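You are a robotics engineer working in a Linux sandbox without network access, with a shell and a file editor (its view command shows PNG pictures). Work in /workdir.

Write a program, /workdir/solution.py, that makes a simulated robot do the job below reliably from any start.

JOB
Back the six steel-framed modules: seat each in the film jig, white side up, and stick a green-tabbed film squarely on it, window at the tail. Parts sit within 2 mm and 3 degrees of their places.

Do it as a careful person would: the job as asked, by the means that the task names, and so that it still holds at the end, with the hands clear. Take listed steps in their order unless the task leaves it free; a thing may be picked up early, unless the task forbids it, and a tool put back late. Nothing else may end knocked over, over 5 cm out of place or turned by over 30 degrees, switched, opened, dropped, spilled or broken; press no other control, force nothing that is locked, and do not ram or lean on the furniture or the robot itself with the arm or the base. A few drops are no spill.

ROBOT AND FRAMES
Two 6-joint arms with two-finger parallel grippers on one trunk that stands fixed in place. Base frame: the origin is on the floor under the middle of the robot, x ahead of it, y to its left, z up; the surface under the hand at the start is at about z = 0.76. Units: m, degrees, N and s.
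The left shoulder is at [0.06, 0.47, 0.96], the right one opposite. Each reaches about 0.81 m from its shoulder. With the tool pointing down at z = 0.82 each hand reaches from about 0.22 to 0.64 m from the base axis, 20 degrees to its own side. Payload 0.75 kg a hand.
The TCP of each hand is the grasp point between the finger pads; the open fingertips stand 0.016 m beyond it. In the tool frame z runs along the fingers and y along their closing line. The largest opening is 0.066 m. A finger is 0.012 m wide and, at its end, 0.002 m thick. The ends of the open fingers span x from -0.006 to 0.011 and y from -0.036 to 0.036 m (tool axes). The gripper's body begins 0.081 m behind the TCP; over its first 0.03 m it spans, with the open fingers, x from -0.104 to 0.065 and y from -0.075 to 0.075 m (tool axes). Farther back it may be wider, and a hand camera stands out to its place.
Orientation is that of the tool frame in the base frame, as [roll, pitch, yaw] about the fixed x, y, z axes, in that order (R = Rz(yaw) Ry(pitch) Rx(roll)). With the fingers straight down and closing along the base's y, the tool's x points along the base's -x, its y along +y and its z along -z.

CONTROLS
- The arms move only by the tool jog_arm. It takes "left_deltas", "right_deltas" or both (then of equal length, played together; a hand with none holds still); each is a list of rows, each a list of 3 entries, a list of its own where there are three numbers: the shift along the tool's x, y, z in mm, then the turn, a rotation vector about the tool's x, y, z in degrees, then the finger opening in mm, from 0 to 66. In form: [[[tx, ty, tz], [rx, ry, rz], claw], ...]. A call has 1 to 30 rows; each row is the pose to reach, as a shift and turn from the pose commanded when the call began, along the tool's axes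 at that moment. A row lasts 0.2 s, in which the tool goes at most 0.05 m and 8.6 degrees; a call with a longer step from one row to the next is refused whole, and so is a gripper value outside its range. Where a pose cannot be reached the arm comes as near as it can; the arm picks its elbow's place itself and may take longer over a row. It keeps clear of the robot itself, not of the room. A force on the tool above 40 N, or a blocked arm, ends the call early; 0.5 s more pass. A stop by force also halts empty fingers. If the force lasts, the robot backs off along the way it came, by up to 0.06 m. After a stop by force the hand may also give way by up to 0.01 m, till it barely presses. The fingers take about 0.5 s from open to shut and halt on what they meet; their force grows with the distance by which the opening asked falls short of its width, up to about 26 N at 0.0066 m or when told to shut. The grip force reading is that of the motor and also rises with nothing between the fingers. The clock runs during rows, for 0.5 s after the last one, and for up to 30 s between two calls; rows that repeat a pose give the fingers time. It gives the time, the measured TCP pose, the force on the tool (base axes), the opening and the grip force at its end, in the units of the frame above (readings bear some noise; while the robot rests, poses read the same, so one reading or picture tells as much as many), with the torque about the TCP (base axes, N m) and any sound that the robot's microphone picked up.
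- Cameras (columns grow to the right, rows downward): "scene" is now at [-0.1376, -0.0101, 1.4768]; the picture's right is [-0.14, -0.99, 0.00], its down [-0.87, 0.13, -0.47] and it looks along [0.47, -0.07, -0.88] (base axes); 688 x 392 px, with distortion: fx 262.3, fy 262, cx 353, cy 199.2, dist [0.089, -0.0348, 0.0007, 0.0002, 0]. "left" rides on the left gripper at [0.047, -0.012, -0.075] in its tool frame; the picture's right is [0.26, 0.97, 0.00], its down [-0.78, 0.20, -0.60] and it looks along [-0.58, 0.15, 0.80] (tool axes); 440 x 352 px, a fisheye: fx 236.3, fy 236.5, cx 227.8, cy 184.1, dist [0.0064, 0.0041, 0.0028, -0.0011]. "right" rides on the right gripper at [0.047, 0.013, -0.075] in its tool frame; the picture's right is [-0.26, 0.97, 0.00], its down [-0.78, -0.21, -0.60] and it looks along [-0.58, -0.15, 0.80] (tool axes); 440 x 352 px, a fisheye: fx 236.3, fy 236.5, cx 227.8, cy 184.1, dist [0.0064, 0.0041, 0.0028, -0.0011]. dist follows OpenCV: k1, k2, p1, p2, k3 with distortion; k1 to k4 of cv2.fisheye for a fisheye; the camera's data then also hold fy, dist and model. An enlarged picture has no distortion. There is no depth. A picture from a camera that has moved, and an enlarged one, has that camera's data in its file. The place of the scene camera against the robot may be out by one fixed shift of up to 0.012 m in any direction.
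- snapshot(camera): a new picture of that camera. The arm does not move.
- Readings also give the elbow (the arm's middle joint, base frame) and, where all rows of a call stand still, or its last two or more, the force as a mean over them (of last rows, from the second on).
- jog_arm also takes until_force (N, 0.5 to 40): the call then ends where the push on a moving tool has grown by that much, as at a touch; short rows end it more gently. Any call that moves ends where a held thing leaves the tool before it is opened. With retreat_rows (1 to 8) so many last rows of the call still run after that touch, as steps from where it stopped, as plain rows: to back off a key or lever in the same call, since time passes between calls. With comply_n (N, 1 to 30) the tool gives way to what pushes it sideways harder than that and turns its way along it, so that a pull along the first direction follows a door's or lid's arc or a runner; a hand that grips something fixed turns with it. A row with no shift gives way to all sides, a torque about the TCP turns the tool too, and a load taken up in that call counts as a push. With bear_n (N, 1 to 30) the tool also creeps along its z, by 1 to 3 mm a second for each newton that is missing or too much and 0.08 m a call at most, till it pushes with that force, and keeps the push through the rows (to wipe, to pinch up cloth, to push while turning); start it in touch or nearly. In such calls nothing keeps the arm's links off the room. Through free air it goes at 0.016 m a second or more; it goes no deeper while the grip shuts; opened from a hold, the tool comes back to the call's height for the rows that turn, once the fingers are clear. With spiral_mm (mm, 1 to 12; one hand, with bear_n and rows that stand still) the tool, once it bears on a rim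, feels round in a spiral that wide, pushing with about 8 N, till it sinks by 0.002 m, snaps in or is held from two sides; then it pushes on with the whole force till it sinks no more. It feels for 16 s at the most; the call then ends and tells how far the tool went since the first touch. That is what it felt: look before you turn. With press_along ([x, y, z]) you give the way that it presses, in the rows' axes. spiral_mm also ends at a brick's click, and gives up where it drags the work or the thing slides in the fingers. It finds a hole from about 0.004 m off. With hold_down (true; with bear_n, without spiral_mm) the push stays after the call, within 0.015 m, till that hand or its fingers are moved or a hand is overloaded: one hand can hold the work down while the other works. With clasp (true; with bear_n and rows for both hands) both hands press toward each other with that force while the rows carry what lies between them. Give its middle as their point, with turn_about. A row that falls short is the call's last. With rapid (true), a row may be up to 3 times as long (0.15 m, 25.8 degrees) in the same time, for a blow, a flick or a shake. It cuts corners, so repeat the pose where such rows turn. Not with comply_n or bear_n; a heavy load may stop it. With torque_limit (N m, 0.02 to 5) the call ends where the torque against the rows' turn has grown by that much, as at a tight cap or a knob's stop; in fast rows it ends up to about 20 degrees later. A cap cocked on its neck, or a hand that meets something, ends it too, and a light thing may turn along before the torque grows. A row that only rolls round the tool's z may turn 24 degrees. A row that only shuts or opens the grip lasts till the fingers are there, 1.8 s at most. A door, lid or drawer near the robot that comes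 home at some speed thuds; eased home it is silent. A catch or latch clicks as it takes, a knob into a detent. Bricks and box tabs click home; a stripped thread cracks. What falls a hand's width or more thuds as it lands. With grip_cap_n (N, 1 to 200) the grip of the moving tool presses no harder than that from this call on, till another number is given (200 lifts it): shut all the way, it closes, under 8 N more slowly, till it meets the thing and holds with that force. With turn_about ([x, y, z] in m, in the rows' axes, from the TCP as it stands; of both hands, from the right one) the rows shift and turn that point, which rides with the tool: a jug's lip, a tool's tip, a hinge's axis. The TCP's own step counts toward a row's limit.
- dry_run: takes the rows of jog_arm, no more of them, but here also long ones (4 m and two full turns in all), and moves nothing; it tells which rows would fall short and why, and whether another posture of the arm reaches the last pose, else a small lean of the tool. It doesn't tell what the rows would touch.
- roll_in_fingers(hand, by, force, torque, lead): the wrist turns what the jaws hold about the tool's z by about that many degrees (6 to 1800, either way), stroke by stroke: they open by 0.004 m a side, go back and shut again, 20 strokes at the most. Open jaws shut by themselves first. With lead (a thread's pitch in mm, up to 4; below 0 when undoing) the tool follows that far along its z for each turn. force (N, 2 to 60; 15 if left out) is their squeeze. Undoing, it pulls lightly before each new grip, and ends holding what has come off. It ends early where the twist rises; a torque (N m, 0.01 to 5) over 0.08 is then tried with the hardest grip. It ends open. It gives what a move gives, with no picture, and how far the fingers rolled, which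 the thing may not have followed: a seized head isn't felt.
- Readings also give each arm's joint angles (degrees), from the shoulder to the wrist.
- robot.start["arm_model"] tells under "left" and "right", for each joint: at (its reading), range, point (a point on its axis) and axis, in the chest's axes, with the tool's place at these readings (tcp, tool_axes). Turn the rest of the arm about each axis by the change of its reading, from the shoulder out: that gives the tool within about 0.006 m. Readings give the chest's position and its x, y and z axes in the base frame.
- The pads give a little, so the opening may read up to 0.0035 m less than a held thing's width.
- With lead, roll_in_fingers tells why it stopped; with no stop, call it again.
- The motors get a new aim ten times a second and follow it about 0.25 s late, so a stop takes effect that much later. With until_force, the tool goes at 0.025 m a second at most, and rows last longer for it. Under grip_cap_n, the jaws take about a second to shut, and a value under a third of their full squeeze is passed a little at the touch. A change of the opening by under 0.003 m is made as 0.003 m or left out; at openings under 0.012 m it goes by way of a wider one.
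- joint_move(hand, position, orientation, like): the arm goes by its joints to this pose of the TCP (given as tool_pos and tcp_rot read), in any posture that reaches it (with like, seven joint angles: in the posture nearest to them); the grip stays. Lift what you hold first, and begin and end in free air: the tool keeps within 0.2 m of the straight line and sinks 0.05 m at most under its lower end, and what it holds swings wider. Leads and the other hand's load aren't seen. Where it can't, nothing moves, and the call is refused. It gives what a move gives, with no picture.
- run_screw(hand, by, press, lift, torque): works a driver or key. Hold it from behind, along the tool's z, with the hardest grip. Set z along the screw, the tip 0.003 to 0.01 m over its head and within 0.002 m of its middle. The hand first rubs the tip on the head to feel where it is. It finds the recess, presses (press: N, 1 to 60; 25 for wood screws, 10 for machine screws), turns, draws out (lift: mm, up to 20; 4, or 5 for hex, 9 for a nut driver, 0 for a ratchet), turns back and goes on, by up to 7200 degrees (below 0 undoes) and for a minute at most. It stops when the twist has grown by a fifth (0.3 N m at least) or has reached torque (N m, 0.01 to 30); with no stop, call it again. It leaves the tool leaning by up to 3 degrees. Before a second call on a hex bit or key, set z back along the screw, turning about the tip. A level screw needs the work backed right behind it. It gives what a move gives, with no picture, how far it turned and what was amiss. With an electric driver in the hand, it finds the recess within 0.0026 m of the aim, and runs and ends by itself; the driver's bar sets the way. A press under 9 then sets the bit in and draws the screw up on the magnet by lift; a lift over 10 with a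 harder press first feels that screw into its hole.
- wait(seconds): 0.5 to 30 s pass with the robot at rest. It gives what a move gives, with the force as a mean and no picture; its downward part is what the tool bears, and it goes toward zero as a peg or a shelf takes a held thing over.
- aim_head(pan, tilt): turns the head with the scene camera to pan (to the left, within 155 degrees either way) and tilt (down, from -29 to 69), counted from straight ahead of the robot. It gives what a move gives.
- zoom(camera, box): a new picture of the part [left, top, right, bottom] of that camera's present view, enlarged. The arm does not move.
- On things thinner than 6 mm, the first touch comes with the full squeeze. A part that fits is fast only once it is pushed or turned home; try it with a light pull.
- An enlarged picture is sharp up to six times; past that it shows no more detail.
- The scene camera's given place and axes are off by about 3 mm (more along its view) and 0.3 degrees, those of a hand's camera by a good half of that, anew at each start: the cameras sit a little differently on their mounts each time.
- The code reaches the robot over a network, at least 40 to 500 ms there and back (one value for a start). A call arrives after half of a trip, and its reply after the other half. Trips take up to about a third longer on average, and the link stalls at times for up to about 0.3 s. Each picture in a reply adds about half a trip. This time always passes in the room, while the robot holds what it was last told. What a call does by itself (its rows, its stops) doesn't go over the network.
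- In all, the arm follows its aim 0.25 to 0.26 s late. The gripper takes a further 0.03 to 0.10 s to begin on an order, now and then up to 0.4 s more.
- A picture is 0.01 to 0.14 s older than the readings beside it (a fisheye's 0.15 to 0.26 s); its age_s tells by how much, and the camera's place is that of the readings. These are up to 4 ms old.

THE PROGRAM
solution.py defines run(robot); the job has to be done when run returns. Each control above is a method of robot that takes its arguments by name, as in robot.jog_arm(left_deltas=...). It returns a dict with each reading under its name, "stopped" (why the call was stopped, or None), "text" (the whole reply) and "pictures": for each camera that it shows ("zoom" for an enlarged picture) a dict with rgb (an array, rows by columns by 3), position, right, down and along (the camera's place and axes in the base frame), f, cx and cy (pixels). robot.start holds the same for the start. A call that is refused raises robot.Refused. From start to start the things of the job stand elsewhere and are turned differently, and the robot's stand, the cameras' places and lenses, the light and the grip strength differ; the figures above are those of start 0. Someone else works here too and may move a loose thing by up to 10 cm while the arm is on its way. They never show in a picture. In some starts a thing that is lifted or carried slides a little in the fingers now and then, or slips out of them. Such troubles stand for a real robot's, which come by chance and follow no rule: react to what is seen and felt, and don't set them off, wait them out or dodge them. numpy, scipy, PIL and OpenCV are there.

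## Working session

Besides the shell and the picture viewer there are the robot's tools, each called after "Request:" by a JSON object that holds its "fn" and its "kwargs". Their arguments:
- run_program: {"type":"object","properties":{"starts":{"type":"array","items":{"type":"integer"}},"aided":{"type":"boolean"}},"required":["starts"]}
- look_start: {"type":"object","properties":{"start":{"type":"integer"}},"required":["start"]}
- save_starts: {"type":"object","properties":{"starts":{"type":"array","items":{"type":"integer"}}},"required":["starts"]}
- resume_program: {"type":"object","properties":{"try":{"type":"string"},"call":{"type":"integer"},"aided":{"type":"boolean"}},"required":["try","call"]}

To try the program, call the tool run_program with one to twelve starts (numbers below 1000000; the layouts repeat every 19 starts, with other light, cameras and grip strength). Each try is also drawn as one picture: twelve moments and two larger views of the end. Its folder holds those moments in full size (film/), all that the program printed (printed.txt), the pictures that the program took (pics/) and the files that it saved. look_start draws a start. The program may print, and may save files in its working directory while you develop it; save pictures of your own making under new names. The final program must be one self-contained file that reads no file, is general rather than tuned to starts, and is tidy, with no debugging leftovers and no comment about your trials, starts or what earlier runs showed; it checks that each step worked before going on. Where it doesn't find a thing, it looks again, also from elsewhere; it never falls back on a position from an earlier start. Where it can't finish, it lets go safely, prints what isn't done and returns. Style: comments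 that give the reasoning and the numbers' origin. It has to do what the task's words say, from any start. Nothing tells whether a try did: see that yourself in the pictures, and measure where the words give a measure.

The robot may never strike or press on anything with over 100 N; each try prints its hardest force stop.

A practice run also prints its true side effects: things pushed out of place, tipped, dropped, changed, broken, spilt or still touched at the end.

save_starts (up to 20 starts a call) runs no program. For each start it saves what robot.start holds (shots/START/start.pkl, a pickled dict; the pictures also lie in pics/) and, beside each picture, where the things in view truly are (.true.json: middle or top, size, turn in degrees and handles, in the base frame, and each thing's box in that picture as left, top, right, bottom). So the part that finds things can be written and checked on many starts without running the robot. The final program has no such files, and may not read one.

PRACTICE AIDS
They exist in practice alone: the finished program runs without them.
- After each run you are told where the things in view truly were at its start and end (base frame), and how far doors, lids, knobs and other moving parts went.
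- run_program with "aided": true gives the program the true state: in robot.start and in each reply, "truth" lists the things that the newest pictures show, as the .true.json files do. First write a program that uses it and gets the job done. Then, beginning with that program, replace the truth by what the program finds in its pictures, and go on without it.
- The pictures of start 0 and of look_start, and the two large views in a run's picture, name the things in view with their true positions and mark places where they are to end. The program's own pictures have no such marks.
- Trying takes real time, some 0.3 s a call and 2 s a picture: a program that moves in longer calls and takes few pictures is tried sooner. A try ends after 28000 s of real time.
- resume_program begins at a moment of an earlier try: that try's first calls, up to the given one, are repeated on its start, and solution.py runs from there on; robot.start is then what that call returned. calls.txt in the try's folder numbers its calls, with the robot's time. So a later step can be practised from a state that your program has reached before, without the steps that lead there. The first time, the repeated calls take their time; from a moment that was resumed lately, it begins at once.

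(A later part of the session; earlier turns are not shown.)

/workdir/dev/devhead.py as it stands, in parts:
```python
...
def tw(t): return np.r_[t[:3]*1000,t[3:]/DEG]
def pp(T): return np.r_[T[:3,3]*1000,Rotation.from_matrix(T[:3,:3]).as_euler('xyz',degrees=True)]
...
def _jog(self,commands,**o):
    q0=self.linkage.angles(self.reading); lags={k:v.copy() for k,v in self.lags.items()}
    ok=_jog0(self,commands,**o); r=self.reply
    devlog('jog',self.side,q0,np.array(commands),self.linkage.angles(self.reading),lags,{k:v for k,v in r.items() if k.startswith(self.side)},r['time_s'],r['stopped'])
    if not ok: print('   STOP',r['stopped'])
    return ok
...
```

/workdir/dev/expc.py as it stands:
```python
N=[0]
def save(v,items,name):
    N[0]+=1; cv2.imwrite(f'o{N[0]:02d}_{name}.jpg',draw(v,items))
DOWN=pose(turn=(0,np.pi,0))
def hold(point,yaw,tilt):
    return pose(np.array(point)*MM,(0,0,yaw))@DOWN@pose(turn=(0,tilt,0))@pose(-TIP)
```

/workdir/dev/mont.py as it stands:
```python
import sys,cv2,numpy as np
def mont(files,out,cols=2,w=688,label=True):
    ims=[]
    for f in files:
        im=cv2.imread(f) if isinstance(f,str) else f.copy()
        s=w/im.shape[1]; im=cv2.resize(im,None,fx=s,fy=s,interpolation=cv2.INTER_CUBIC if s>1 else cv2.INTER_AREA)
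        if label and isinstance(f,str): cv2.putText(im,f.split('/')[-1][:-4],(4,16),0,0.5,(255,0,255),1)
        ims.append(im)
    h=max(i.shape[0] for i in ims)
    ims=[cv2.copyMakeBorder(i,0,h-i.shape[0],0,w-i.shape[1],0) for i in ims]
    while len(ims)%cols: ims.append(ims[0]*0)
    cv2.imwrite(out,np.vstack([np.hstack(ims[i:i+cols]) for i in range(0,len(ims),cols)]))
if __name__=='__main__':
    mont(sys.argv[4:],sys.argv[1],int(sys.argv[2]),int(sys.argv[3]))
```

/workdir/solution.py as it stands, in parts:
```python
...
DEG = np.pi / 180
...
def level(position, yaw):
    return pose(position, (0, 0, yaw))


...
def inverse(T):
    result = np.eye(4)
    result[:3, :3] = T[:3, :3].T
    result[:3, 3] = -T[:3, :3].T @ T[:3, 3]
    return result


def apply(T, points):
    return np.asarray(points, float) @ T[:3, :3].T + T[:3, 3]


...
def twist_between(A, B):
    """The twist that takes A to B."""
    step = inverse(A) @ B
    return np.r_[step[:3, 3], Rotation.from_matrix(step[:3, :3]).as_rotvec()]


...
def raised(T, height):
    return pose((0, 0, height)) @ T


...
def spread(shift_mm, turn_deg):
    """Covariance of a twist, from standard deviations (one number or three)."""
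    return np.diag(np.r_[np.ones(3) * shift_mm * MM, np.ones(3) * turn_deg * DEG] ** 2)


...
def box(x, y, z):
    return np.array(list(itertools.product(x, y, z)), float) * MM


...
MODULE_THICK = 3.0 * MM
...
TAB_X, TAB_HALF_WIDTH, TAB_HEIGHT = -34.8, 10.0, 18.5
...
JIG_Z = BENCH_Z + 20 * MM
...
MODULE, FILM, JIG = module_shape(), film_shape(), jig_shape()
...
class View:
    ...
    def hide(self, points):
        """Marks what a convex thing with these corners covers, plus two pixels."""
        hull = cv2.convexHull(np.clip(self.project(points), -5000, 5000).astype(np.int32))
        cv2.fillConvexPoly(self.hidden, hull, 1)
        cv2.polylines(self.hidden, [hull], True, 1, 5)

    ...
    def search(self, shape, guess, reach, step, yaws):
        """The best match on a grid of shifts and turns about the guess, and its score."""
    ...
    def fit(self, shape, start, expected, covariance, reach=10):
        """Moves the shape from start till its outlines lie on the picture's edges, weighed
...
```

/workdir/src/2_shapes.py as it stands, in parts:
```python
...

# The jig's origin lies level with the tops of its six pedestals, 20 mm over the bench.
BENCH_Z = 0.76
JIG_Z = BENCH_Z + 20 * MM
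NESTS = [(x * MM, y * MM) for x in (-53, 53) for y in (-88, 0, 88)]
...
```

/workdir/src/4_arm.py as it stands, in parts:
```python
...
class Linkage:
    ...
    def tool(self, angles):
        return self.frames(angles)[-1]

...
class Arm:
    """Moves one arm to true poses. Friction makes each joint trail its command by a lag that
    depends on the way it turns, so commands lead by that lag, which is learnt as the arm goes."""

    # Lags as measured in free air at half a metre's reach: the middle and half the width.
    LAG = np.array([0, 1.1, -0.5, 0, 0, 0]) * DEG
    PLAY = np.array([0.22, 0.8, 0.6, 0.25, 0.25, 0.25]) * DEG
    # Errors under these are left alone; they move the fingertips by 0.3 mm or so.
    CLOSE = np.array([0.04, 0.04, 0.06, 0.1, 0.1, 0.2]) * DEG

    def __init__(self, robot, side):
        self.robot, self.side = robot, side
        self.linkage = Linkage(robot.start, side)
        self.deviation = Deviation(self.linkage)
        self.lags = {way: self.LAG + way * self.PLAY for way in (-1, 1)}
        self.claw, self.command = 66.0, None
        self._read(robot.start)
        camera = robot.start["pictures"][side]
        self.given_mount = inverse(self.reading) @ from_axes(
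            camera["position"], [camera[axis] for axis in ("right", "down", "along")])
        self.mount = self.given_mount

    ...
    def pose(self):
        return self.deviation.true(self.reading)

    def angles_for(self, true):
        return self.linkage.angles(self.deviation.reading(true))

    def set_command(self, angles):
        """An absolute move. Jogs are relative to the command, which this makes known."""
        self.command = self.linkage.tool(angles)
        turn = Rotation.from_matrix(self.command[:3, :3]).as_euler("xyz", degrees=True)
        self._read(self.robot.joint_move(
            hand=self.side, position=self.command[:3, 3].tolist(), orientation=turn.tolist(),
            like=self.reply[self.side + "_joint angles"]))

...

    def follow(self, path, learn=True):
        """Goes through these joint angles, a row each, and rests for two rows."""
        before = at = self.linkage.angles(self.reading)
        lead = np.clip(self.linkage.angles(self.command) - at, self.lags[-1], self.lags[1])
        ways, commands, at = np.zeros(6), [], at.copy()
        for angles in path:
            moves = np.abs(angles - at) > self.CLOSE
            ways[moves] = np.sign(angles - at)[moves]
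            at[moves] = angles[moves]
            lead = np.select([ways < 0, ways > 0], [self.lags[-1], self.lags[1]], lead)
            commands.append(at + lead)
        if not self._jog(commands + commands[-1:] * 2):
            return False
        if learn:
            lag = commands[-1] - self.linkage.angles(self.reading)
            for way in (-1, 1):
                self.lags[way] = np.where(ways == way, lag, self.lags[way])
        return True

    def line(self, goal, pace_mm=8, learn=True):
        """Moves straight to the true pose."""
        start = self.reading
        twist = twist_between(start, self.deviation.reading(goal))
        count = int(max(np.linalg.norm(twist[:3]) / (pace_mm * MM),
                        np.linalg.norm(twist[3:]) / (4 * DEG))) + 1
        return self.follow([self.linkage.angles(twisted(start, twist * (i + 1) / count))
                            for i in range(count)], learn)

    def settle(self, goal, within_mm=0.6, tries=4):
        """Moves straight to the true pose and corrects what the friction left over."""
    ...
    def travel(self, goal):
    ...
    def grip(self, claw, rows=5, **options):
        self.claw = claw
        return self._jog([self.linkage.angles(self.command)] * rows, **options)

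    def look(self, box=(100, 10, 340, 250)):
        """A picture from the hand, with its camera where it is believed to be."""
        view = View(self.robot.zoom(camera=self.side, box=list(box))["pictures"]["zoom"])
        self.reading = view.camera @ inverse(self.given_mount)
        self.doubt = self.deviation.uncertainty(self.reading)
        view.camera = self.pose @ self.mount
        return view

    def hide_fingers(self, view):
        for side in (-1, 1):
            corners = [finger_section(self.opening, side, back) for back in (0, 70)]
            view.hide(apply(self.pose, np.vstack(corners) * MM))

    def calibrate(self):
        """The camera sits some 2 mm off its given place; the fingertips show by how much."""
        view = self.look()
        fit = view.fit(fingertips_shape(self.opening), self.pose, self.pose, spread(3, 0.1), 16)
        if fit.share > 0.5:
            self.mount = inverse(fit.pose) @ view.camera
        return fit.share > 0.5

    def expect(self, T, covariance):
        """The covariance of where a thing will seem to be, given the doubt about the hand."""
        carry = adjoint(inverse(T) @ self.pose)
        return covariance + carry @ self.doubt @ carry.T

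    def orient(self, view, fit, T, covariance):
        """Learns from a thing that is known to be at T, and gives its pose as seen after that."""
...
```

```bash
cd /workdir; python3 - <<'E'
s=open('src/4_arm.py').read()
a=s.index('    # Lags as measured'); b=s.index('    # Errors under these')
s=s[:a]+'''    # Lags as measured in free air at half a metre's reach, turning down and turning up.
    LAGS = np.array([[-0.16, 0.35, -0.9, -0.15, -0.15, -0.1], [0.16, 1.9, -0.15, 0.15, 0.15, 0.1]]) * DEG
'''+s[b:]
s=s.replace("        self.lags = {way: self.LAG + way * self.PLAY for way in (-1, 1)}\n","        self.lags, self.ways = self.LAGS.copy(), np.zeros(6)\n")
a=s.index('    def follow('); b=s.index('    def line(')
s=s[:a]+'''    def _load(self, angles):
        """Factors on the lags: lifting the shoulder takes more the farther out the hand is."""
        factors = np.ones((2, 6))
        factors[1, 1] = np.linalg.norm(self.linkage.tool(angles)[:2, 3] - self.linkage.shoulder[:2]) / 0.5
        return factors

    def follow(self, path, learn=True):
        """Goes through these joint angles, a row each, and rests for two rows."""
        at = self.linkage.angles(self.reading)
        lead, moved, commands = self.linkage.angles(self.command) - at, np.zeros(6, bool), []
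        for angles in path:
            step = np.where(np.abs(angles - at) > self.CLOSE, angles - at, 0)
            down, up = self.lags * self._load(angles)
            # A joint that goes on the same way keeps its present lag for the first degree.
            kept = np.where(step * self.ways < 0, 0, np.exp(-np.abs(step) / DEG))
            lead = kept * lead + (1 - kept) * np.where(step > 0, up, down)
            self.ways = np.where(step == 0, self.ways, np.sign(step))
            at, moved = at + step, moved | (step != 0)
            commands.append(at + lead)
        if not self._jog(commands + commands[-1:] * 2):
            return False
        if learn:
            lag = (commands[-1] - self.linkage.angles(self.reading)) / self._load(at)
            self.lags += 0.25 * (lag - self.lags) * (moved & (self.ways == [[-1], [1]]))
        return True

'''+s[b:]
s=s.replace("self.command = self.linkage.tool(angles)\n","self.command, self.ways = self.linkage.tool(angles), np.full(6, np.nan)\n")
s=s.replace("kept = np.where(step * self.ways < 0, 0, np.exp(-np.abs(step) / DEG))","kept = np.exp(-np.abs(step) / DEG) * ((step == 0) | (step * self.ways > 0))")
s=s.replace("np.full(6, np.nan)","np.zeros(6)")
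open('src/4_arm.py','w').write(s)
E
sed -i "s/lags={k:v.copy() for k,v in self.lags.items()}/lags=self.lags.copy()/" dev/devhead.py
cat >> dev/expc.py <<'E'
def truth(r,name):
    return [(np.round(np.array(t['centre'])*1000).tolist(),t['yaw'],t['tilt']) for t in r.get('truth',[]) if name in t['name']]
J=level((0.41,-0.05,JIG_Z),0)
def grasp(point,yaw,tilt): return hold(point,yaw,tilt)
def see(A,shape,T,cov,name,reach=0.012):
    v=A.look(); A.hide_fingers(v)
    g,sc=v.search(shape,T,reach,0.002,np.arange(-6,7,3)*DEG)
    F=v.fit(shape,g,T,A.expect(T,cov),10)
    P=A.orient(v,F,T,cov); print('  see',name,round(sc,2),round(F.share,2),pp(P)); save(v,[(shape,P)],name); return P
def both(A,shape,G,name,rest=None):
    v=A.look(); A.hide_fingers(v); P=A.pose@G
    F=v.fit(shape,P,P,spread(3,4),10); G2=inverse(A.pose)@F.pose
    h=v.hidden.copy(); v.hide(apply(F.pose,box((-38,38),(-28,28),(0,-3))))
    FJ=v.fit(JIG,J,J,A.expect(J,spread(.1,.05)),10)
    if FJ.share>0.4: A.orient(v,FJ,J,spread(.1,.05))
    print('  both',name,round(F.share,2),round(F.length),round(FJ.share,2),round(FJ.length),'slip',tw(twist_between(G,G2)),'part',pp(A.pose@G2),'w',A.opening,A.reply[A.side+'_grip_force']); v.hidden=h
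    save(v,[(shape,A.pose@G2),(JIG,J)],name); return G2
def setup(robot):
    L,R=Arm(robot,'left'),Arm(robot,'right')
    for A,s in((L,1),(R,-1)):
        A.calibrate(); A.set_command(A.linkage.angles(pose((0.3,0.45*s,1.03))@DOWN))
    return L,R
def go(A,G,name='',**k):
    A.settle(G,**k); print('  at',name,tw(twist_between(G,A.pose)),A.reply[A.side+'_force'])
E
cat > dev/exp3.py <<'E'
def run(robot):
    L,R=setup(robot); A=L
    A.travel(hold((357,38,850),0,0)); see(A,JIG,J,spread(.1,.05),'jig',0.02)
    M=level((0.351-0.010,0.158+0.005,0.78),5*DEG); g=grasp((2,0,-6),0,0)
    A.travel(raised(M@g,0.04)); M=see(A,MODULE,M,spread((3,3,.5),(.3,.3,2)),'mod')
    go(A,raised(M@g,0.014)); M=see(A,MODULE,M,spread((1,1,.5),(.3,.3,1)),'mod')
    go(A,M@g,'grasp',within_mm=1); G=inverse(A.pose)@M
    A.grip(45); print(A.opening,A.reply['left_grip_force'],A.reply['left_force']); G=both(A,MODULE,G,'closed')
    A.line(raised(A.pose,0.025)); G=both(A,MODULE,G,'lifted')
    Nn=J@pose((-0.053,0.088,MODULE_THICK))
    A.travel(raised(Nn,0.025)@inverse(G)); go(A,raised(Nn,0.011)@inverse(G)); G=both(A,MODULE,G,'hover')
    go(A,raised(Nn,0.010)@inverse(G),within_mm=0.8); A.line(raised(Nn,0.000)@inverse(G),pace_mm=3); print('  part',pp(A.pose@G)); G=both(A,MODULE,G,'down')
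    A.grip(64); A.line(raised(A.pose,0.03)); see(A,MODULE,Nn,spread(1,1),'seated',0.004); print(truth(robot.wait(seconds=0.5),'module'))
    A.travel(pose((0.3,0.45,1.03))@DOWN)
    A=R
    A.travel(hold((357,-138,850),0,0)); see(A,JIG,J,spread(.1,.05),'jig',0.02)
    Fm=level((0.374,-0.322,0.7745),0); g=grasp((TAB_X,0,6),-90*DEG,25*DEG); A.claw=20
    print(A.angles_for(Fm@g)/DEG)
    A.travel(raised(Fm@g,0.04)); Fm=see(A,FILM,Fm,spread((3,3,.5),(.3,.3,2)),'film')
    go(A,raised(Fm@g,0.018)); Fm=see(A,FILM,Fm,spread((1,1,.5),(.3,.3,1)),'film')
    go(A,Fm@g,'grasp',within_mm=1); G=inverse(A.pose)@Fm
    A.grip(0); print(A.opening,A.reply['right_grip_force'],A.reply['right_force']); G=both(A,FILM,G,'closed')
    A.line(raised(A.pose,0.035)); G=both(A,FILM,G,'lifted')
    A.travel(raised(Nn,0.025)@inverse(G)); go(A,raised(Nn,0.011)@inverse(G)); G=both(A,FILM,G,'hover')
    go(A,raised(Nn,0.008)@inverse(G),within_mm=0.8); A.line(raised(Nn,0.000)@inverse(G),pace_mm=3); print('  part',pp(A.pose@G)); G=both(A,FILM,G,'down')
    A.grip(14); A.line(raised(A.pose,0.03)); see(A,FILM,Nn,spread(1,1),'laid',0.004); print(truth(robot.wait(seconds=0.5),'film'))
E
cat src/[1-4]_*.py dev/devhead.py dev/expc.py dev/exp3.py > solution.py
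```

```text
(no output)
```

Request:
{"fn": "run_program", "kwargs": {"starts": [0], "aided": true}}

```text
start 0: the program ran to its end; ended at 117 s after 69 calls; force stops 0; side effects: none; picture: runs/010_start0/film.png
truly, at the start (base frame, m): steel-framed module middle [0.344, 0.325, 0.779], turned -1.0 degrees; green-tabbed film middle [0.361, -0.214, 0.783], turned -136.0 degrees; steel-framed module middle [0.347, 0.241, 0.779], turned 0.0 degrees; green-tabbed film middle [0.374, -0.322, 0.784], turned 0.0 degrees; steel-framed module middle [0.351, 0.158, 0.779], turned 5.0 degrees; green-tabbed film middle [0.318, -0.408, 0.784], turned -146.0 degrees; steel-framed module middle [0.45, 0.342, 0.779], turned -177.0 degrees; green-tabbed film middle [0.462, -0.259, 0.784], turned 0.0 degrees; steel-framed module middle [0.453, 0.258, 0.779], turned 179.0 degrees; green-tabbed film middle [0.519, -0.352, 0.784], turned 118.0 degrees; steel-framed module middle [0.457, 0.174, 0.779], turned -178.0 degrees; green-tabbed film middle [0.463, -0.463, 0.777], turned -65.0 degrees; module holder middle [0.4, 0.25, 0.768], turned -88.0 degrees; gel pick-up stick middle [0.582, 0.105, 0.822], turned 90.0 degrees; tweezer leaf middle [0.582, -0.028, 0.767], turned to 5.0 degrees (shut 5.0, open 0.0); plastic tweezers middle [0.582, -0.022, 0.762], turned 90.0 degrees
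truly, at the end (base frame, m): steel-framed module middle [0.344, 0.325, 0.779], turned -1.0 degrees; green-tabbed film middle [0.361, -0.214, 0.783], turned -136.0 degrees; steel-framed module middle [0.347, 0.241, 0.779], turned 0.0 degrees; green-tabbed film middle [0.357, 0.037, 0.795], turned 0.0 degrees; steel-framed module middle [0.368, 0.032, 0.784], turned 0.0 degrees; green-tabbed film middle [0.318, -0.408, 0.784], turned -146.0 degrees; steel-framed module middle [0.45, 0.342, 0.779], turned -177.0 degrees; green-tabbed film middle [0.462, -0.259, 0.784], turned 0.0 degrees; steel-framed module middle [0.453, 0.258, 0.779], turned 179.0 degrees; green-tabbed film middle [0.519, -0.352, 0.784], turned 118.0 degrees; steel-framed module middle [0.457, 0.174, 0.779], turned -178.0 degrees; green-tabbed film middle [0.463, -0.463, 0.777], turned -65.0 degrees; module holder middle [0.4, 0.25, 0.768], turned -88.0 degrees; gel pick-up stick middle [0.582, 0.105, 0.822], turned 90.0 degrees; tweezer leaf middle [0.582, -0.028, 0.767], turned to 5.0 degrees (shut 5.0, open 0.0); plastic tweezers middle [0.582, -0.022, 0.762], turned 90.0 degrees
truly, parts that move: tweezer leaf turns from 5 (shut) to 0 (open) degrees: 5 at the start, 5 to 5 on the way, 5 at the end
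[ 0.23 -0.43 -0.9   0.06  0.12 -0.11] [-2.2, 0.9, -5.6]
54.0 23.2 [1.1, -0.9, 0.5]
  both closed 0.86 1279 0.0 0 slip [-0.21 -0.66 -0.12  0.62  0.42 -0.03] part [339.96 161.39 780.27   0.88   0.17   4.66] w 54.0 23.2
  both lifted 0.85 1259 0.0 0 slip [-0.   -0.01 -0.    0.05  0.03  0.01] part [339.42 161.8  804.41   0.97   0.19   4.68] w 54.0 23.3
  at  [ 0.99  0.21  0.98  0.02  0.18 -0.01] [-6.7, 8.5, 2.7]
  both hover 0.66 977 0.71 965 slip [-0.04  0.01 -0.04  0.16  0.1   0.08] part [356.44  38.09 792.47   0.28   0.18   0.1 ] w 54.0 22.9
  at  [ 0.1  -0.01  0.67 -0.1   0.12 -0.01] [7.0, -11.1, -4.8]
  part [356.4   38.14 783.51  -0.29  -0.19  -0.05]
  both down 0.67 987 0.73 1029 slip [ 0.05 -0.04  0.07  0.16  0.41 -0.03] part [356.6   38.17 783.61  -0.09   0.27  -0.05] w 54.0 22.8
  see seated 0.86 0.76 [356.79  37.97 783.18   0.63  -0.06  -0.13]
[([344.0, 325.0, 779.0], -1.0, 0), ([347.0, 241.0, 779.0], 0.0, 0), ([368.0, 32.0, 784.0], 0.0, 0), ([450.0, 342.0, 779.0], -177.0, 0), ([453.0, 258.0, 779.0], 179.0, 0), ([457.0, 174.0, 779.0], -178.0, 0), ([400.0, 250.0, 768.0], -88.0, 0)]
  see jig 0.48 0.9 [410.   -50.   780.01   0.01   0.01   0.  ]
[  9.07  63.82 123.5   49.58  36.59  60.22]
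  see film 0.71 0.92 [ 374.51 -321.67  774.47   -0.03   -0.01   -0.18]
  at  [ 0.73  1.17 -0.5   0.01 -0.29 -0.21] [1.3, 0.1, -3.9]
  see film 0.76 0.85 [ 374.48 -321.68  774.5    -0.01    0.03   -0.16]
  at grasp [ 0.13  0.77  0.29 -0.08 -0.18 -0.03] [1.0, 0.0, 2.2]
0.0 26.1 [1.1, 0.7, 3.2]
  both closed 0.81 643 0.0 0 slip [ 1.16  0.7   0.9   0.03 -0.87 -0.35] part [ 375.4  -322.61  774.98    0.47   -0.95   -0.56] w 0.0 26.1
  both lifted 0.82 643 0.0 0 slip [ 0.02 -0.01  0.04 -0.23 -0.07 -0.  ] part [ 374.35 -322.85  810.16    0.27   -1.26   -0.43] w 0.0 25.4
  at  [ 1.03  1.25 -1.25 -0.13  0.36 -0.05] [5.3, 8.6, -3.9]
  both hover 0.68 534 0.8 131 slip [ 0.    0.01  0.08  0.07  0.06 -0.06] part [356.84  38.74 795.8    0.58  -0.2    0.05] w 0.0 25.6
  at  [ 0.29 -0.1  -0.69 -0.02  0.21 -0.09] [7.7, 11.3, -4.0]
  part [356.7   37.97 783.66  -0.07   0.23  -0.09]
  both down 0.81 640 0.87 199 slip [ 0.04 -0.06  0.02 -0.38  0.05 -0.  ] part [356.13  37.33 783.46  -0.36   0.16  -0.03] w 0.0 25.2
  see laid 0.71 0.82 [356.44  37.87 783.28  -0.29  -0.11   0.06]
[([361.0, -214.0, 783.0], -136.0, 5), ([357.0, 37.0, 795.0], 0.0, 0), ([318.0, -408.0, 784.0], -146.0, 0), ([462.0, -259.0, 784.0], 0.0, 0), ([519.0, -352.0, 784.0], 118.0, 1), ([463.0, -463.0, 777.0], -65.0, 10)]
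```

```bash
cd /workdir; head -8 runs/010_start0/printed.txt; ls runs/010_start0; python3 dev/mont.py v/a.png 4 480 runs/010_start0/o0[3-9]*.jpg runs/010_start0/o1[0-9]*.jpg
```

```text
  see jig 0.49 0.9 [410. -50. 780.   0.  -0.   0.]
  see mod 0.99 0.98 [339.81 162.94 779.91   0.21  -0.09   4.57]
  at  [-0.37 -1.55  0.16  0.07  0.04 -0.11] [7.5, -7.6, -4.4]
  see mod 0.79 0.94 [339.8  162.96 779.87   0.34  -0.11   4.54]
  at grasp [ 0.23 -0.43 -0.9   0.06  0.12 -0.11] [-2.2, 0.9, -5.6]
54.0 23.2 [1.1, -0.9, 0.5]
  both closed 0.86 1279 0.0 0 slip [-0.21 -0.66 -0.12  0.62  0.42 -0.03] part [339.96 161.39 780.27   0.88   0.17   4.66] w 54.0 23.2
  both lifted 0.85 1259 0.0 0 slip [-0.   -0.01 -0.    0.05  0.03  0.01] part [339.42 161.8  804.41   0.97   0.19   4.68] w 54.0 23.3
calls.txt
dev.pkl
film
film.png
o01_jig.jpg
o02_mod.jpg
o03_mod.jpg
o04_closed.jpg
o05_lifted.jpg
o06_hover.jpg
o07_down.jpg
o08_seated.jpg
o09_jig.jpg
o10_film.jpg
o11_film.jpg
o12_closed.jpg
o13_lifted.jpg
o14_hover.jpg
o15_down.jpg
o16_laid.jpg
pics
printed.txt
solution.py
```

View /workdir/v/a.png

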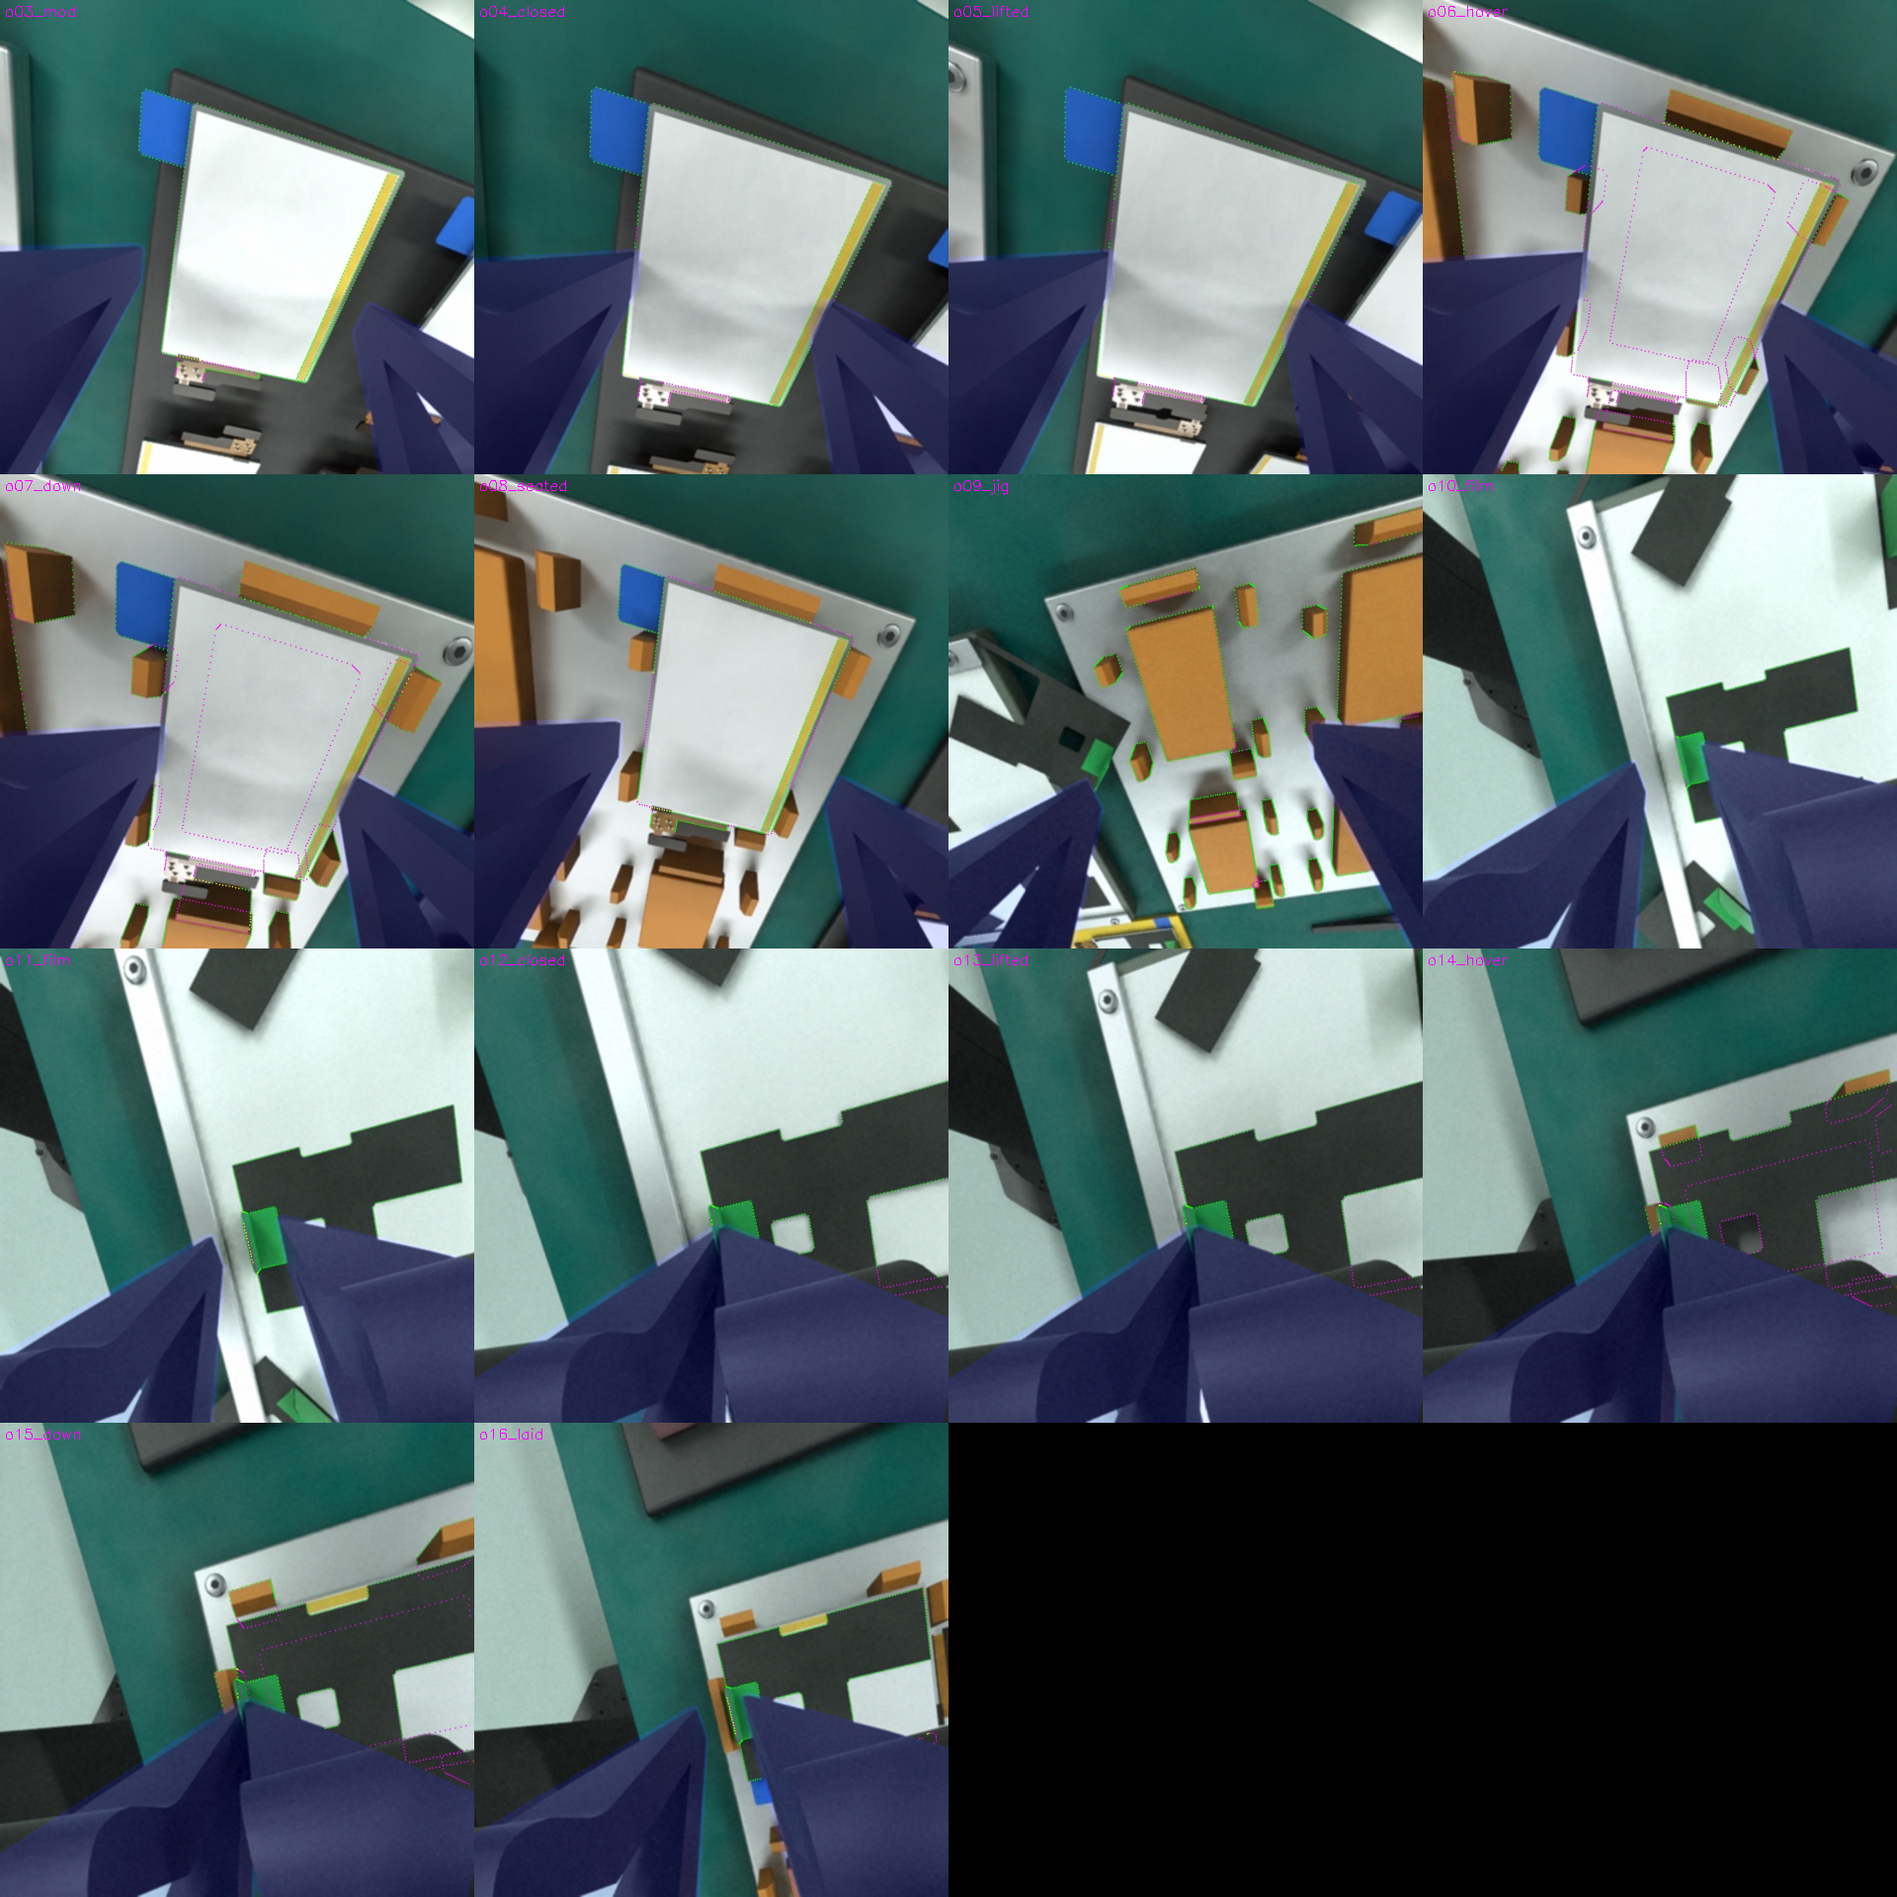

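```bash
cd /workdir; sed -i 's/JIG_Z = BENCH_Z + 20 \* MM/JIG_Z = BENCH_Z + 22 * MM/; s/pedestals, 20 mm over/pedestals, 22 mm over/' src/2_shapes.py
python3 - <<'E'
s=open('/workdir/dev/exp3.py').read()
s+='''    def rep(name):
        v=A.robot.zoom(camera='right',box=[60,0,400,340]); r=robot.wait(seconds=0.5)
        print(name,[t for t in r['truth'] if abs(t['centre'][0]-0.36)<0.04 and abs(t['centre'][1]-0.035)<0.03 and 'box' in t and t.pop('box')],r['text'][:0])
    def pull(name):
        go(A,Nn@g,within_mm=1); A.grip(0); A.line(raised(A.pose,0.012),pace_mm=3); rep(name); print(A.reply['right_force'])
        A.line(raised(A.pose,-0.012),pace_mm=3); A.grip(14); A.line(raised(A.pose,0.025)); rep(name+' back')
    A.line(raised(Nn@g,0.02))
    print(A.reply['text'])
    pull('no press')
    P=Nn@grasp((-2,0,2),-90*DEG,25*DEG); A.claw=0
    for depth in(0.003,0.008):
        A.line(raised(P,0.03)); A.grip(0); go(A,raised(P,0.006)); A.line(raised(P,-depth),pace_mm=2,learn=False); print('press',tw(twist_between(P,A.pose)),A.reply['right_force'],A.reply['text'][-200:]); A.line(raised(P,0.03)); A.grip(14)
        A.line(raised(Nn@g,0.03)); pull('press %g'%depth)
'''
open('/workdir/dev/exp4.py','w').write(s)
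E
cat src/[1-4]_*.py dev/devhead.py dev/expc.py dev/exp4.py > solution.py
```

```text
(no output)
```

Request:
{"fn": "run_program", "kwargs": {"starts": [0], "aided": true}}

```text
start 0: the program ran to its end; ended at 195 s after 115 calls; force stops 0; side effects: none; picture: runs/011_start0/film.png
truly, at the start (base frame, m): steel-framed module middle [0.344, 0.325, 0.779], turned -1.0 degrees; green-tabbed film middle [0.361, -0.214, 0.783], turned -136.0 degrees; steel-framed module middle [0.347, 0.241, 0.779], turned 0.0 degrees; green-tabbed film middle [0.374, -0.322, 0.784], turned 0.0 degrees; steel-framed module middle [0.351, 0.158, 0.779], turned 5.0 degrees; green-tabbed film middle [0.318, -0.408, 0.784], turned -146.0 degrees; steel-framed module middle [0.45, 0.342, 0.779], turned -177.0 degrees; green-tabbed film middle [0.462, -0.259, 0.784], turned 0.0 degrees; steel-framed module middle [0.453, 0.258, 0.779], turned 179.0 degrees; green-tabbed film middle [0.519, -0.352, 0.784], turned 118.0 degrees; steel-framed module middle [0.457, 0.174, 0.779], turned -178.0 degrees; green-tabbed film middle [0.463, -0.463, 0.777], turned -65.0 degrees; module holder middle [0.4, 0.25, 0.768], turned -88.0 degrees; gel pick-up stick middle [0.582, 0.105, 0.822], turned 90.0 degrees; tweezer leaf middle [0.582, -0.028, 0.767], turned to 5.0 degrees (shut 5.0, open 0.0); plastic tweezers middle [0.582, -0.022, 0.762], turned 90.0 degrees
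truly, at the end (base frame, m): steel-framed module middle [0.344, 0.325, 0.779], turned -1.0 degrees; green-tabbed film middle [0.361, -0.214, 0.783], turned -136.0 degrees; steel-framed module middle [0.347, 0.241, 0.779], turned 0.0 degrees; green-tabbed film middle [0.357, 0.039, 0.795], turned 0.0 degrees; steel-framed module middle [0.368, 0.032, 0.784], turned 0.0 degrees; green-tabbed film middle [0.318, -0.408, 0.784], turned -146.0 degrees; steel-framed module middle [0.45, 0.342, 0.779], turned -177.0 degrees; green-tabbed film middle [0.462, -0.259, 0.784], turned 0.0 degrees; steel-framed module middle [0.453, 0.258, 0.779], turned 179.0 degrees; green-tabbed film middle [0.519, -0.352, 0.784], turned 118.0 degrees; steel-framed module middle [0.457, 0.174, 0.779], turned -178.0 degrees; green-tabbed film middle [0.463, -0.463, 0.777], turned -65.0 degrees; module holder middle [0.4, 0.25, 0.768], turned -88.0 degrees; gel pick-up stick middle [0.582, 0.105, 0.822], turned 90.0 degrees; tweezer leaf middle [0.582, -0.028, 0.767], turned to 5.0 degrees (shut 5.0, open 0.0); plastic tweezers middle [0.582, -0.022, 0.762], turned 90.0 degrees
truly, parts that move: tweezer leaf turns from 5 (shut) to 0 (open) degrees: 5 at the start, 5 to 5 on the way, 5 at the end
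0 0.78 133 slip [-0.48  0.26 -4.69 -2.28  1.2   0.93] part [354.14  38.99 792.48  -1.99   0.91   1.42] w 0.0 25.7
  at  [-0.45 -0.06 -0.59 -0.08 -0.07 -0.11] [6.7, 10.2, -5.0]
  part [356.47  38.01 785.73   0.04  -0.03  -0.06]
  both down 0.81 632 0.87 206 slip [ 0.06 -0.04  0.09 -0.2  -0.01 -0.08] part [356.1   37.29 785.43  -0.12  -0.09  -0.08] w 0.0 25.1
  see laid 0.7 0.82 [356.46  37.68 785.08  -0.01   0.06   0.02]
[([361.0, -214.0, 783.0], -136.0, 5), ([357.0, 37.0, 795.0], 0.0, 0), ([318.0, -408.0, 784.0], -146.0, 0), ([462.0, -259.0, 784.0], 0.0, 0), ([519.0, -352.0, 784.0], 118.0, 1), ([463.0, -463.0, 777.0], -65.0, 10)]
time_s: 116.1
left_tool_pos: [0.2979, 0.4544, 1.0313]
left_tcp_rot: [178.0, 1.2, 178.1]
left_force: [2.2, -0.6, 0.0]
left_mean force: [1.03, -0.32, -0.2]
left_wrist_torque: [0.03, -0.01, 0.0]
left_gripper_width: 0.0638
left_grip_force: 0.1
left_joint angles: [5.5, -23.3, 0.0, 118.7, -2.1, 83.5, 3.8]
left_elbow: [-0.004, 0.476, 1.259]
right_tool_pos: [0.3273, 0.0202, 0.8234]
right_tcp_rot: [-176.3, -24.6, 86.0]
right_force: [-6.9, -9.5, 0.0]
right_mean force: [-6.14, -9.59, 0.94]
right_wrist_torque: [0.16, -0.12, -0.11]
right_gripper_width: 0.0139
right_grip_force: 0.1
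right_joint angles: [56.0, 38.4, 0.0, 82.5, 23.4, 41.7, 133.9]
right_elbow: [0.1902, -0.277, 1.158]
right joints allow a turn about the tool's z of: [40.0, -310.0]
chest position: [-0.0, -0.0001, 0.9602]
chest axes: [[1.0, 0.0, 0.0], [0.0, 1.0, 0.0], [0.0, 0.0, 1.0]]
head pan, tilt: [-8.3, 61.9]
  at  [-0.13  0.38  0.08  0.21 -0.33  0.39] [0.2, -1.5, 6.9]
no press [] 
[5.5, 7.5, -4.2]
no press back [] 
  at  [ 0.51  0.84 -1.47 -0.18 -0.17 -0.61] [-4.9, -7.2, 2.1]
press [-0.05  0.35 -0.58 -0.09  0.18  0.26] [-1.5, -5.5, 8.1] joints allow a turn about the tool's z of: [40.0, -300.0]
chest position: [-0.0001, -0.0001, 0.9602]
chest axes: [[1.0, 0.0, 0.0001], [0.0, 1.0, 0.0], [-0.0001, 0.0, 1.0]]
head pan, tilt: [-8.3, 61.9]
  at  [-0.52 -0.34 -0.24  0.08 -0.25  0.02] [0.8, 1.4, 5.5]
press 0.003 [] 
[-0.1, -0.3, -5.7]
press 0.003 back [] 
  at  [-0.35  0.01 -0.4  -0.07  0.06  0.01] [1.0, 2.4, 3.1]
press [ 1.83  1.06  0.6  -0.21  0.75  0.05] [-5.5, -7.9, 12.4] allow a turn about the tool's z of: [40.0, -300.0]
chest position: [-0.0001, -0.0002, 0.9602]
chest axes: [[1.0, 0.0, 0.0002], [0.0, 1.0, 0.0001], [-0.0002, -0.0001, 1.0]]
head pan, tilt: [-8.3, 61.9]
  at  [-0.03 -0.08  0.1   0.04  0.05  0.09] [2.0, 0.8, 6.1]
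press 0.008 [] 
[-1.2, -1.1, -6.0]
press 0.008 back []
```

```bash
cd /workdir; cat runs/011_start0/printed.txt | cut -c1-420
```

```text
  see jig 0.49 0.9 [410.   -50.   782.     0.    -0.01   0.  ]
  see mod 0.99 0.98 [339.97 163.09 779.97   0.2   -0.09   4.6 ]
  at  [-0.3   0.14  0.41  0.08 -0.15  0.17] [1.6, -1.7, 3.6]
  see mod 0.8 0.93 [339.95 163.06 779.97   0.32  -0.09   4.57]
  at grasp [ 0.09 -0.6  -0.31  0.13 -0.1   0.07] [1.5, -0.7, 1.9]
54.0 22.5 [-1.8, 2.1, 4.3]
  both closed 0.84 1240 0.0 0 slip [ 0.4  -0.83  0.43  0.33  0.36  0.05] part [339.76 163.02 780.02   0.89   0.34   4.81] w 54.0 22.5
  both lifted 0.83 1227 0.0 0 slip [-0.01  0.    0.01 -0.   -0.03  0.01] part [339.41 163.55 804.58   0.98   0.64   4.57] w 54.0 22.8
  at  [-0.39 -0.13 -0.57  0.06 -0.05  0.  ] [0.3, -1.1, -6.9]
  both hover 0.63 930 0.78 1023 slip [-0.01 -0.01 -0.05  0.25  0.13  0.05] part [357.48  37.61 796.62   0.42   0.05   0.02] w 54.0 22.9
  at  [ 0.34  0.42  1.53 -0.19  0.09  0.25] [6.8, -9.8, -4.8]
  part [357.15  37.84 785.56  -0.1   -0.02  -0.12]
  both down 0.68 999 0.74 1010 slip [ 0.02 -0.02  0.04  0.2   0.47  0.02] part [357.    37.95 785.41   0.14   0.34  -0.03] w 54.0 22.7
  see seated 0.83 0.76 [356.94  37.99 785.19   0.73  -0.09  -0.1 ]
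[([344.0, 325.0, 779.0], -1.0, 0), ([347.0, 241.0, 779.0], 0.0, 0), ([368.0, 32.0, 784.0], 0.0, 0), ([450.0, 342.0, 779.0], -177.0, 0), ([453.0, 258.0, 779.0], 179.0, 0), ([457.0, 174.0, 779.0], -178.0, 0), ([400.0, 250.0, 768.0], -88.0, 0)]
  see jig 0.43 0.9 [410.   -50.   782.01   0.01   0.01   0.  ]
[  9.14  63.58 123.54  49.7   36.33  60.15]
  see film 0.7 0.92 [ 374.27 -321.59  774.54   -0.01   -0.01   -0.09]
  at  [ 0.13 -0.18  0.22 -0.01  0.25  0.52] [3.9, 0.3, -5.1]
  see film 0.71 0.85 [ 374.3  -321.58  774.56    0.02    0.04   -0.1 ]
  at grasp [ 0.26 -0.5  -0.03  0.19 -0.18 -0.13] [5.8, 0.6, -4.6]
0.0 25.6 [4.5, 0.5, 0.6]
  both closed 0.81 631 0.0 0 slip [-0.18  0.47  0.74  0.08 -0.72 -0.16] part [ 374.21 -321.65  775.36    0.17   -0.86   -0.33] w 0.0 25.6
  both lifted 0.81 630 0.0 0 slip [ 0.02  0.02 -0.05 -0.09  0.14  0.02] part [ 375.36 -321.63  811.67    0.15   -1.33   -0.23] w 0.0 25.4
  at  [ 0.38 -0.81 -0.94 -0.01  0.12 -0.5 ] [5.8, 9.2, -5.0]
  both hover 0.72 560 0.78 133 slip [-0.48  0.26 -4.69 -2.28  1.2   0.93] part [354.14  38.99 792.48  -1.99   0.91   1.42] w 0.0 25.7
  at  [-0.45 -0.06 -0.59 -0.08 -0.07 -0.11] [6.7, 10.2, -5.0]
  part [356.47  38.01 785.73   0.04  -0.03  -0.06]
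  both down 0.81 632 0.87 206 slip [ 0.06 -0.04  0.09 -0.2  -0.01 -0.08] part [356.1   37.29 785.43  -0.12  -0.09  -0.08] w 0.0 25.1
  see laid 0.7 0.82 [356.46  37.68 785.08  -0.01   0.06   0.02]
[([361.0, -214.0, 783.0], -136.0, 5), ([357.0, 37.0, 795.0], 0.0, 0), ([318.0, -408.0, 784.0], -146.0, 0), ([462.0, -259.0, 784.0], 0.0, 0), ([519.0, -352.0, 784.0], 118.0, 1), ([463.0, -463.0, 777.0], -65.0, 10)]
time_s: 116.1
left_tool_pos: [0.2979, 0.4544, 1.0313]
left_tcp_rot: [178.0, 1.2, 178.1]
left_force: [2.2, -0.6, 0.0]
left_mean force: [1.03, -0.32, -0.2]
left_wrist_torque: [0.03, -0.01, 0.0]
left_gripper_width: 0.0638
left_grip_force: 0.1
left_joint angles: [5.5, -23.3, 0.0, 118.7, -2.1, 83.5, 3.8]
left_elbow: [-0.004, 0.476, 1.259]
right_tool_pos: [0.3273, 0.0202, 0.8234]
right_tcp_rot: [-176.3, -24.6, 86.0]
right_force: [-6.9, -9.5, 0.0]
right_mean force: [-6.14, -9.59, 0.94]
right_wrist_torque: [0.16, -0.12, -0.11]
right_gripper_width: 0.0139
right_grip_force: 0.1
right_joint angles: [56.0, 38.4, 0.0, 82.5, 23.4, 41.7, 133.9]
right_elbow: [0.1902, -0.277, 1.158]
right joints allow a turn about the tool's z of: [40.0, -310.0]
chest position: [-0.0, -0.0001, 0.9602]
chest axes: [[1.0, 0.0, 0.0], [0.0, 1.0, 0.0], [0.0, 0.0, 1.0]]
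head pan, tilt: [-8.3, 61.9]
  at  [-0.13  0.38  0.08  0.21 -0.33  0.39] [0.2, -1.5, 6.9]
no press [] 
[5.5, 7.5, -4.2]
no press back [] 
  at  [ 0.51  0.84 -1.47 -0.18 -0.17 -0.61] [-4.9, -7.2, 2.1]
press [-0.05  0.35 -0.58 -0.09  0.18  0.26] [-1.5, -5.5, 8.1] joints allow a turn about the tool's z of: [40.0, -300.0]
chest position: [-0.0001, -0.0001, 0.9602]
chest axes: [[1.0, 0.0, 0.0001], [0.0, 1.0, 0.0], [-0.0001, 0.0, 1.0]]
head pan, tilt: [-8.3, 61.9]
  at  [-0.52 -0.34 -0.24  0.08 -0.25  0.02] [0.8, 1.4, 5.5]
press 0.003 [] 
[-0.1, -0.3, -5.7]
press 0.003 back [] 
  at  [-0.35  0.01 -0.4  -0.07  0.06  0.01] [1.0, 2.4, 3.1]
press [ 1.83  1.06  0.6  -0.21  0.75  0.05] [-5.5, -7.9, 12.4] allow a turn about the tool's z of: [40.0, -300.0]
chest position: [-0.0001, -0.0002, 0.9602]
chest axes: [[1.0, 0.0, 0.0002], [0.0, 1.0, 0.0001], [-0.0002, -0.0001, 1.0]]
head pan, tilt: [-8.3, 61.9]
  at  [-0.03 -0.08  0.1   0.04  0.05  0.09] [2.0, 0.8, 6.1]
press 0.008 [] 
[-1.2, -1.1, -6.0]
press 0.008 back [] 
```

```bash
cd /workdir; ls runs/011_start0/pics | tail -22 | tr '\n' ' '; python3 dev/mont.py v/a.png 3 600 $(ls runs/011_start0/pics/*zoom.png | tail -6)
```

```text
064_zoom.json 064_zoom.png 067_zoom.json 067_zoom.png 075_zoom.json 075_zoom.png 079_zoom.json 079_zoom.png 083_zoom.json 083_zoom.png 090_zoom.json 090_zoom.png 096_zoom.json 096_zoom.png 114_zoom.json 114_zoom.png 120_zoom.json 120_zoom.png 134_zoom.json 134_zoom.png 140_zoom.json 140_zoom.png 
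```

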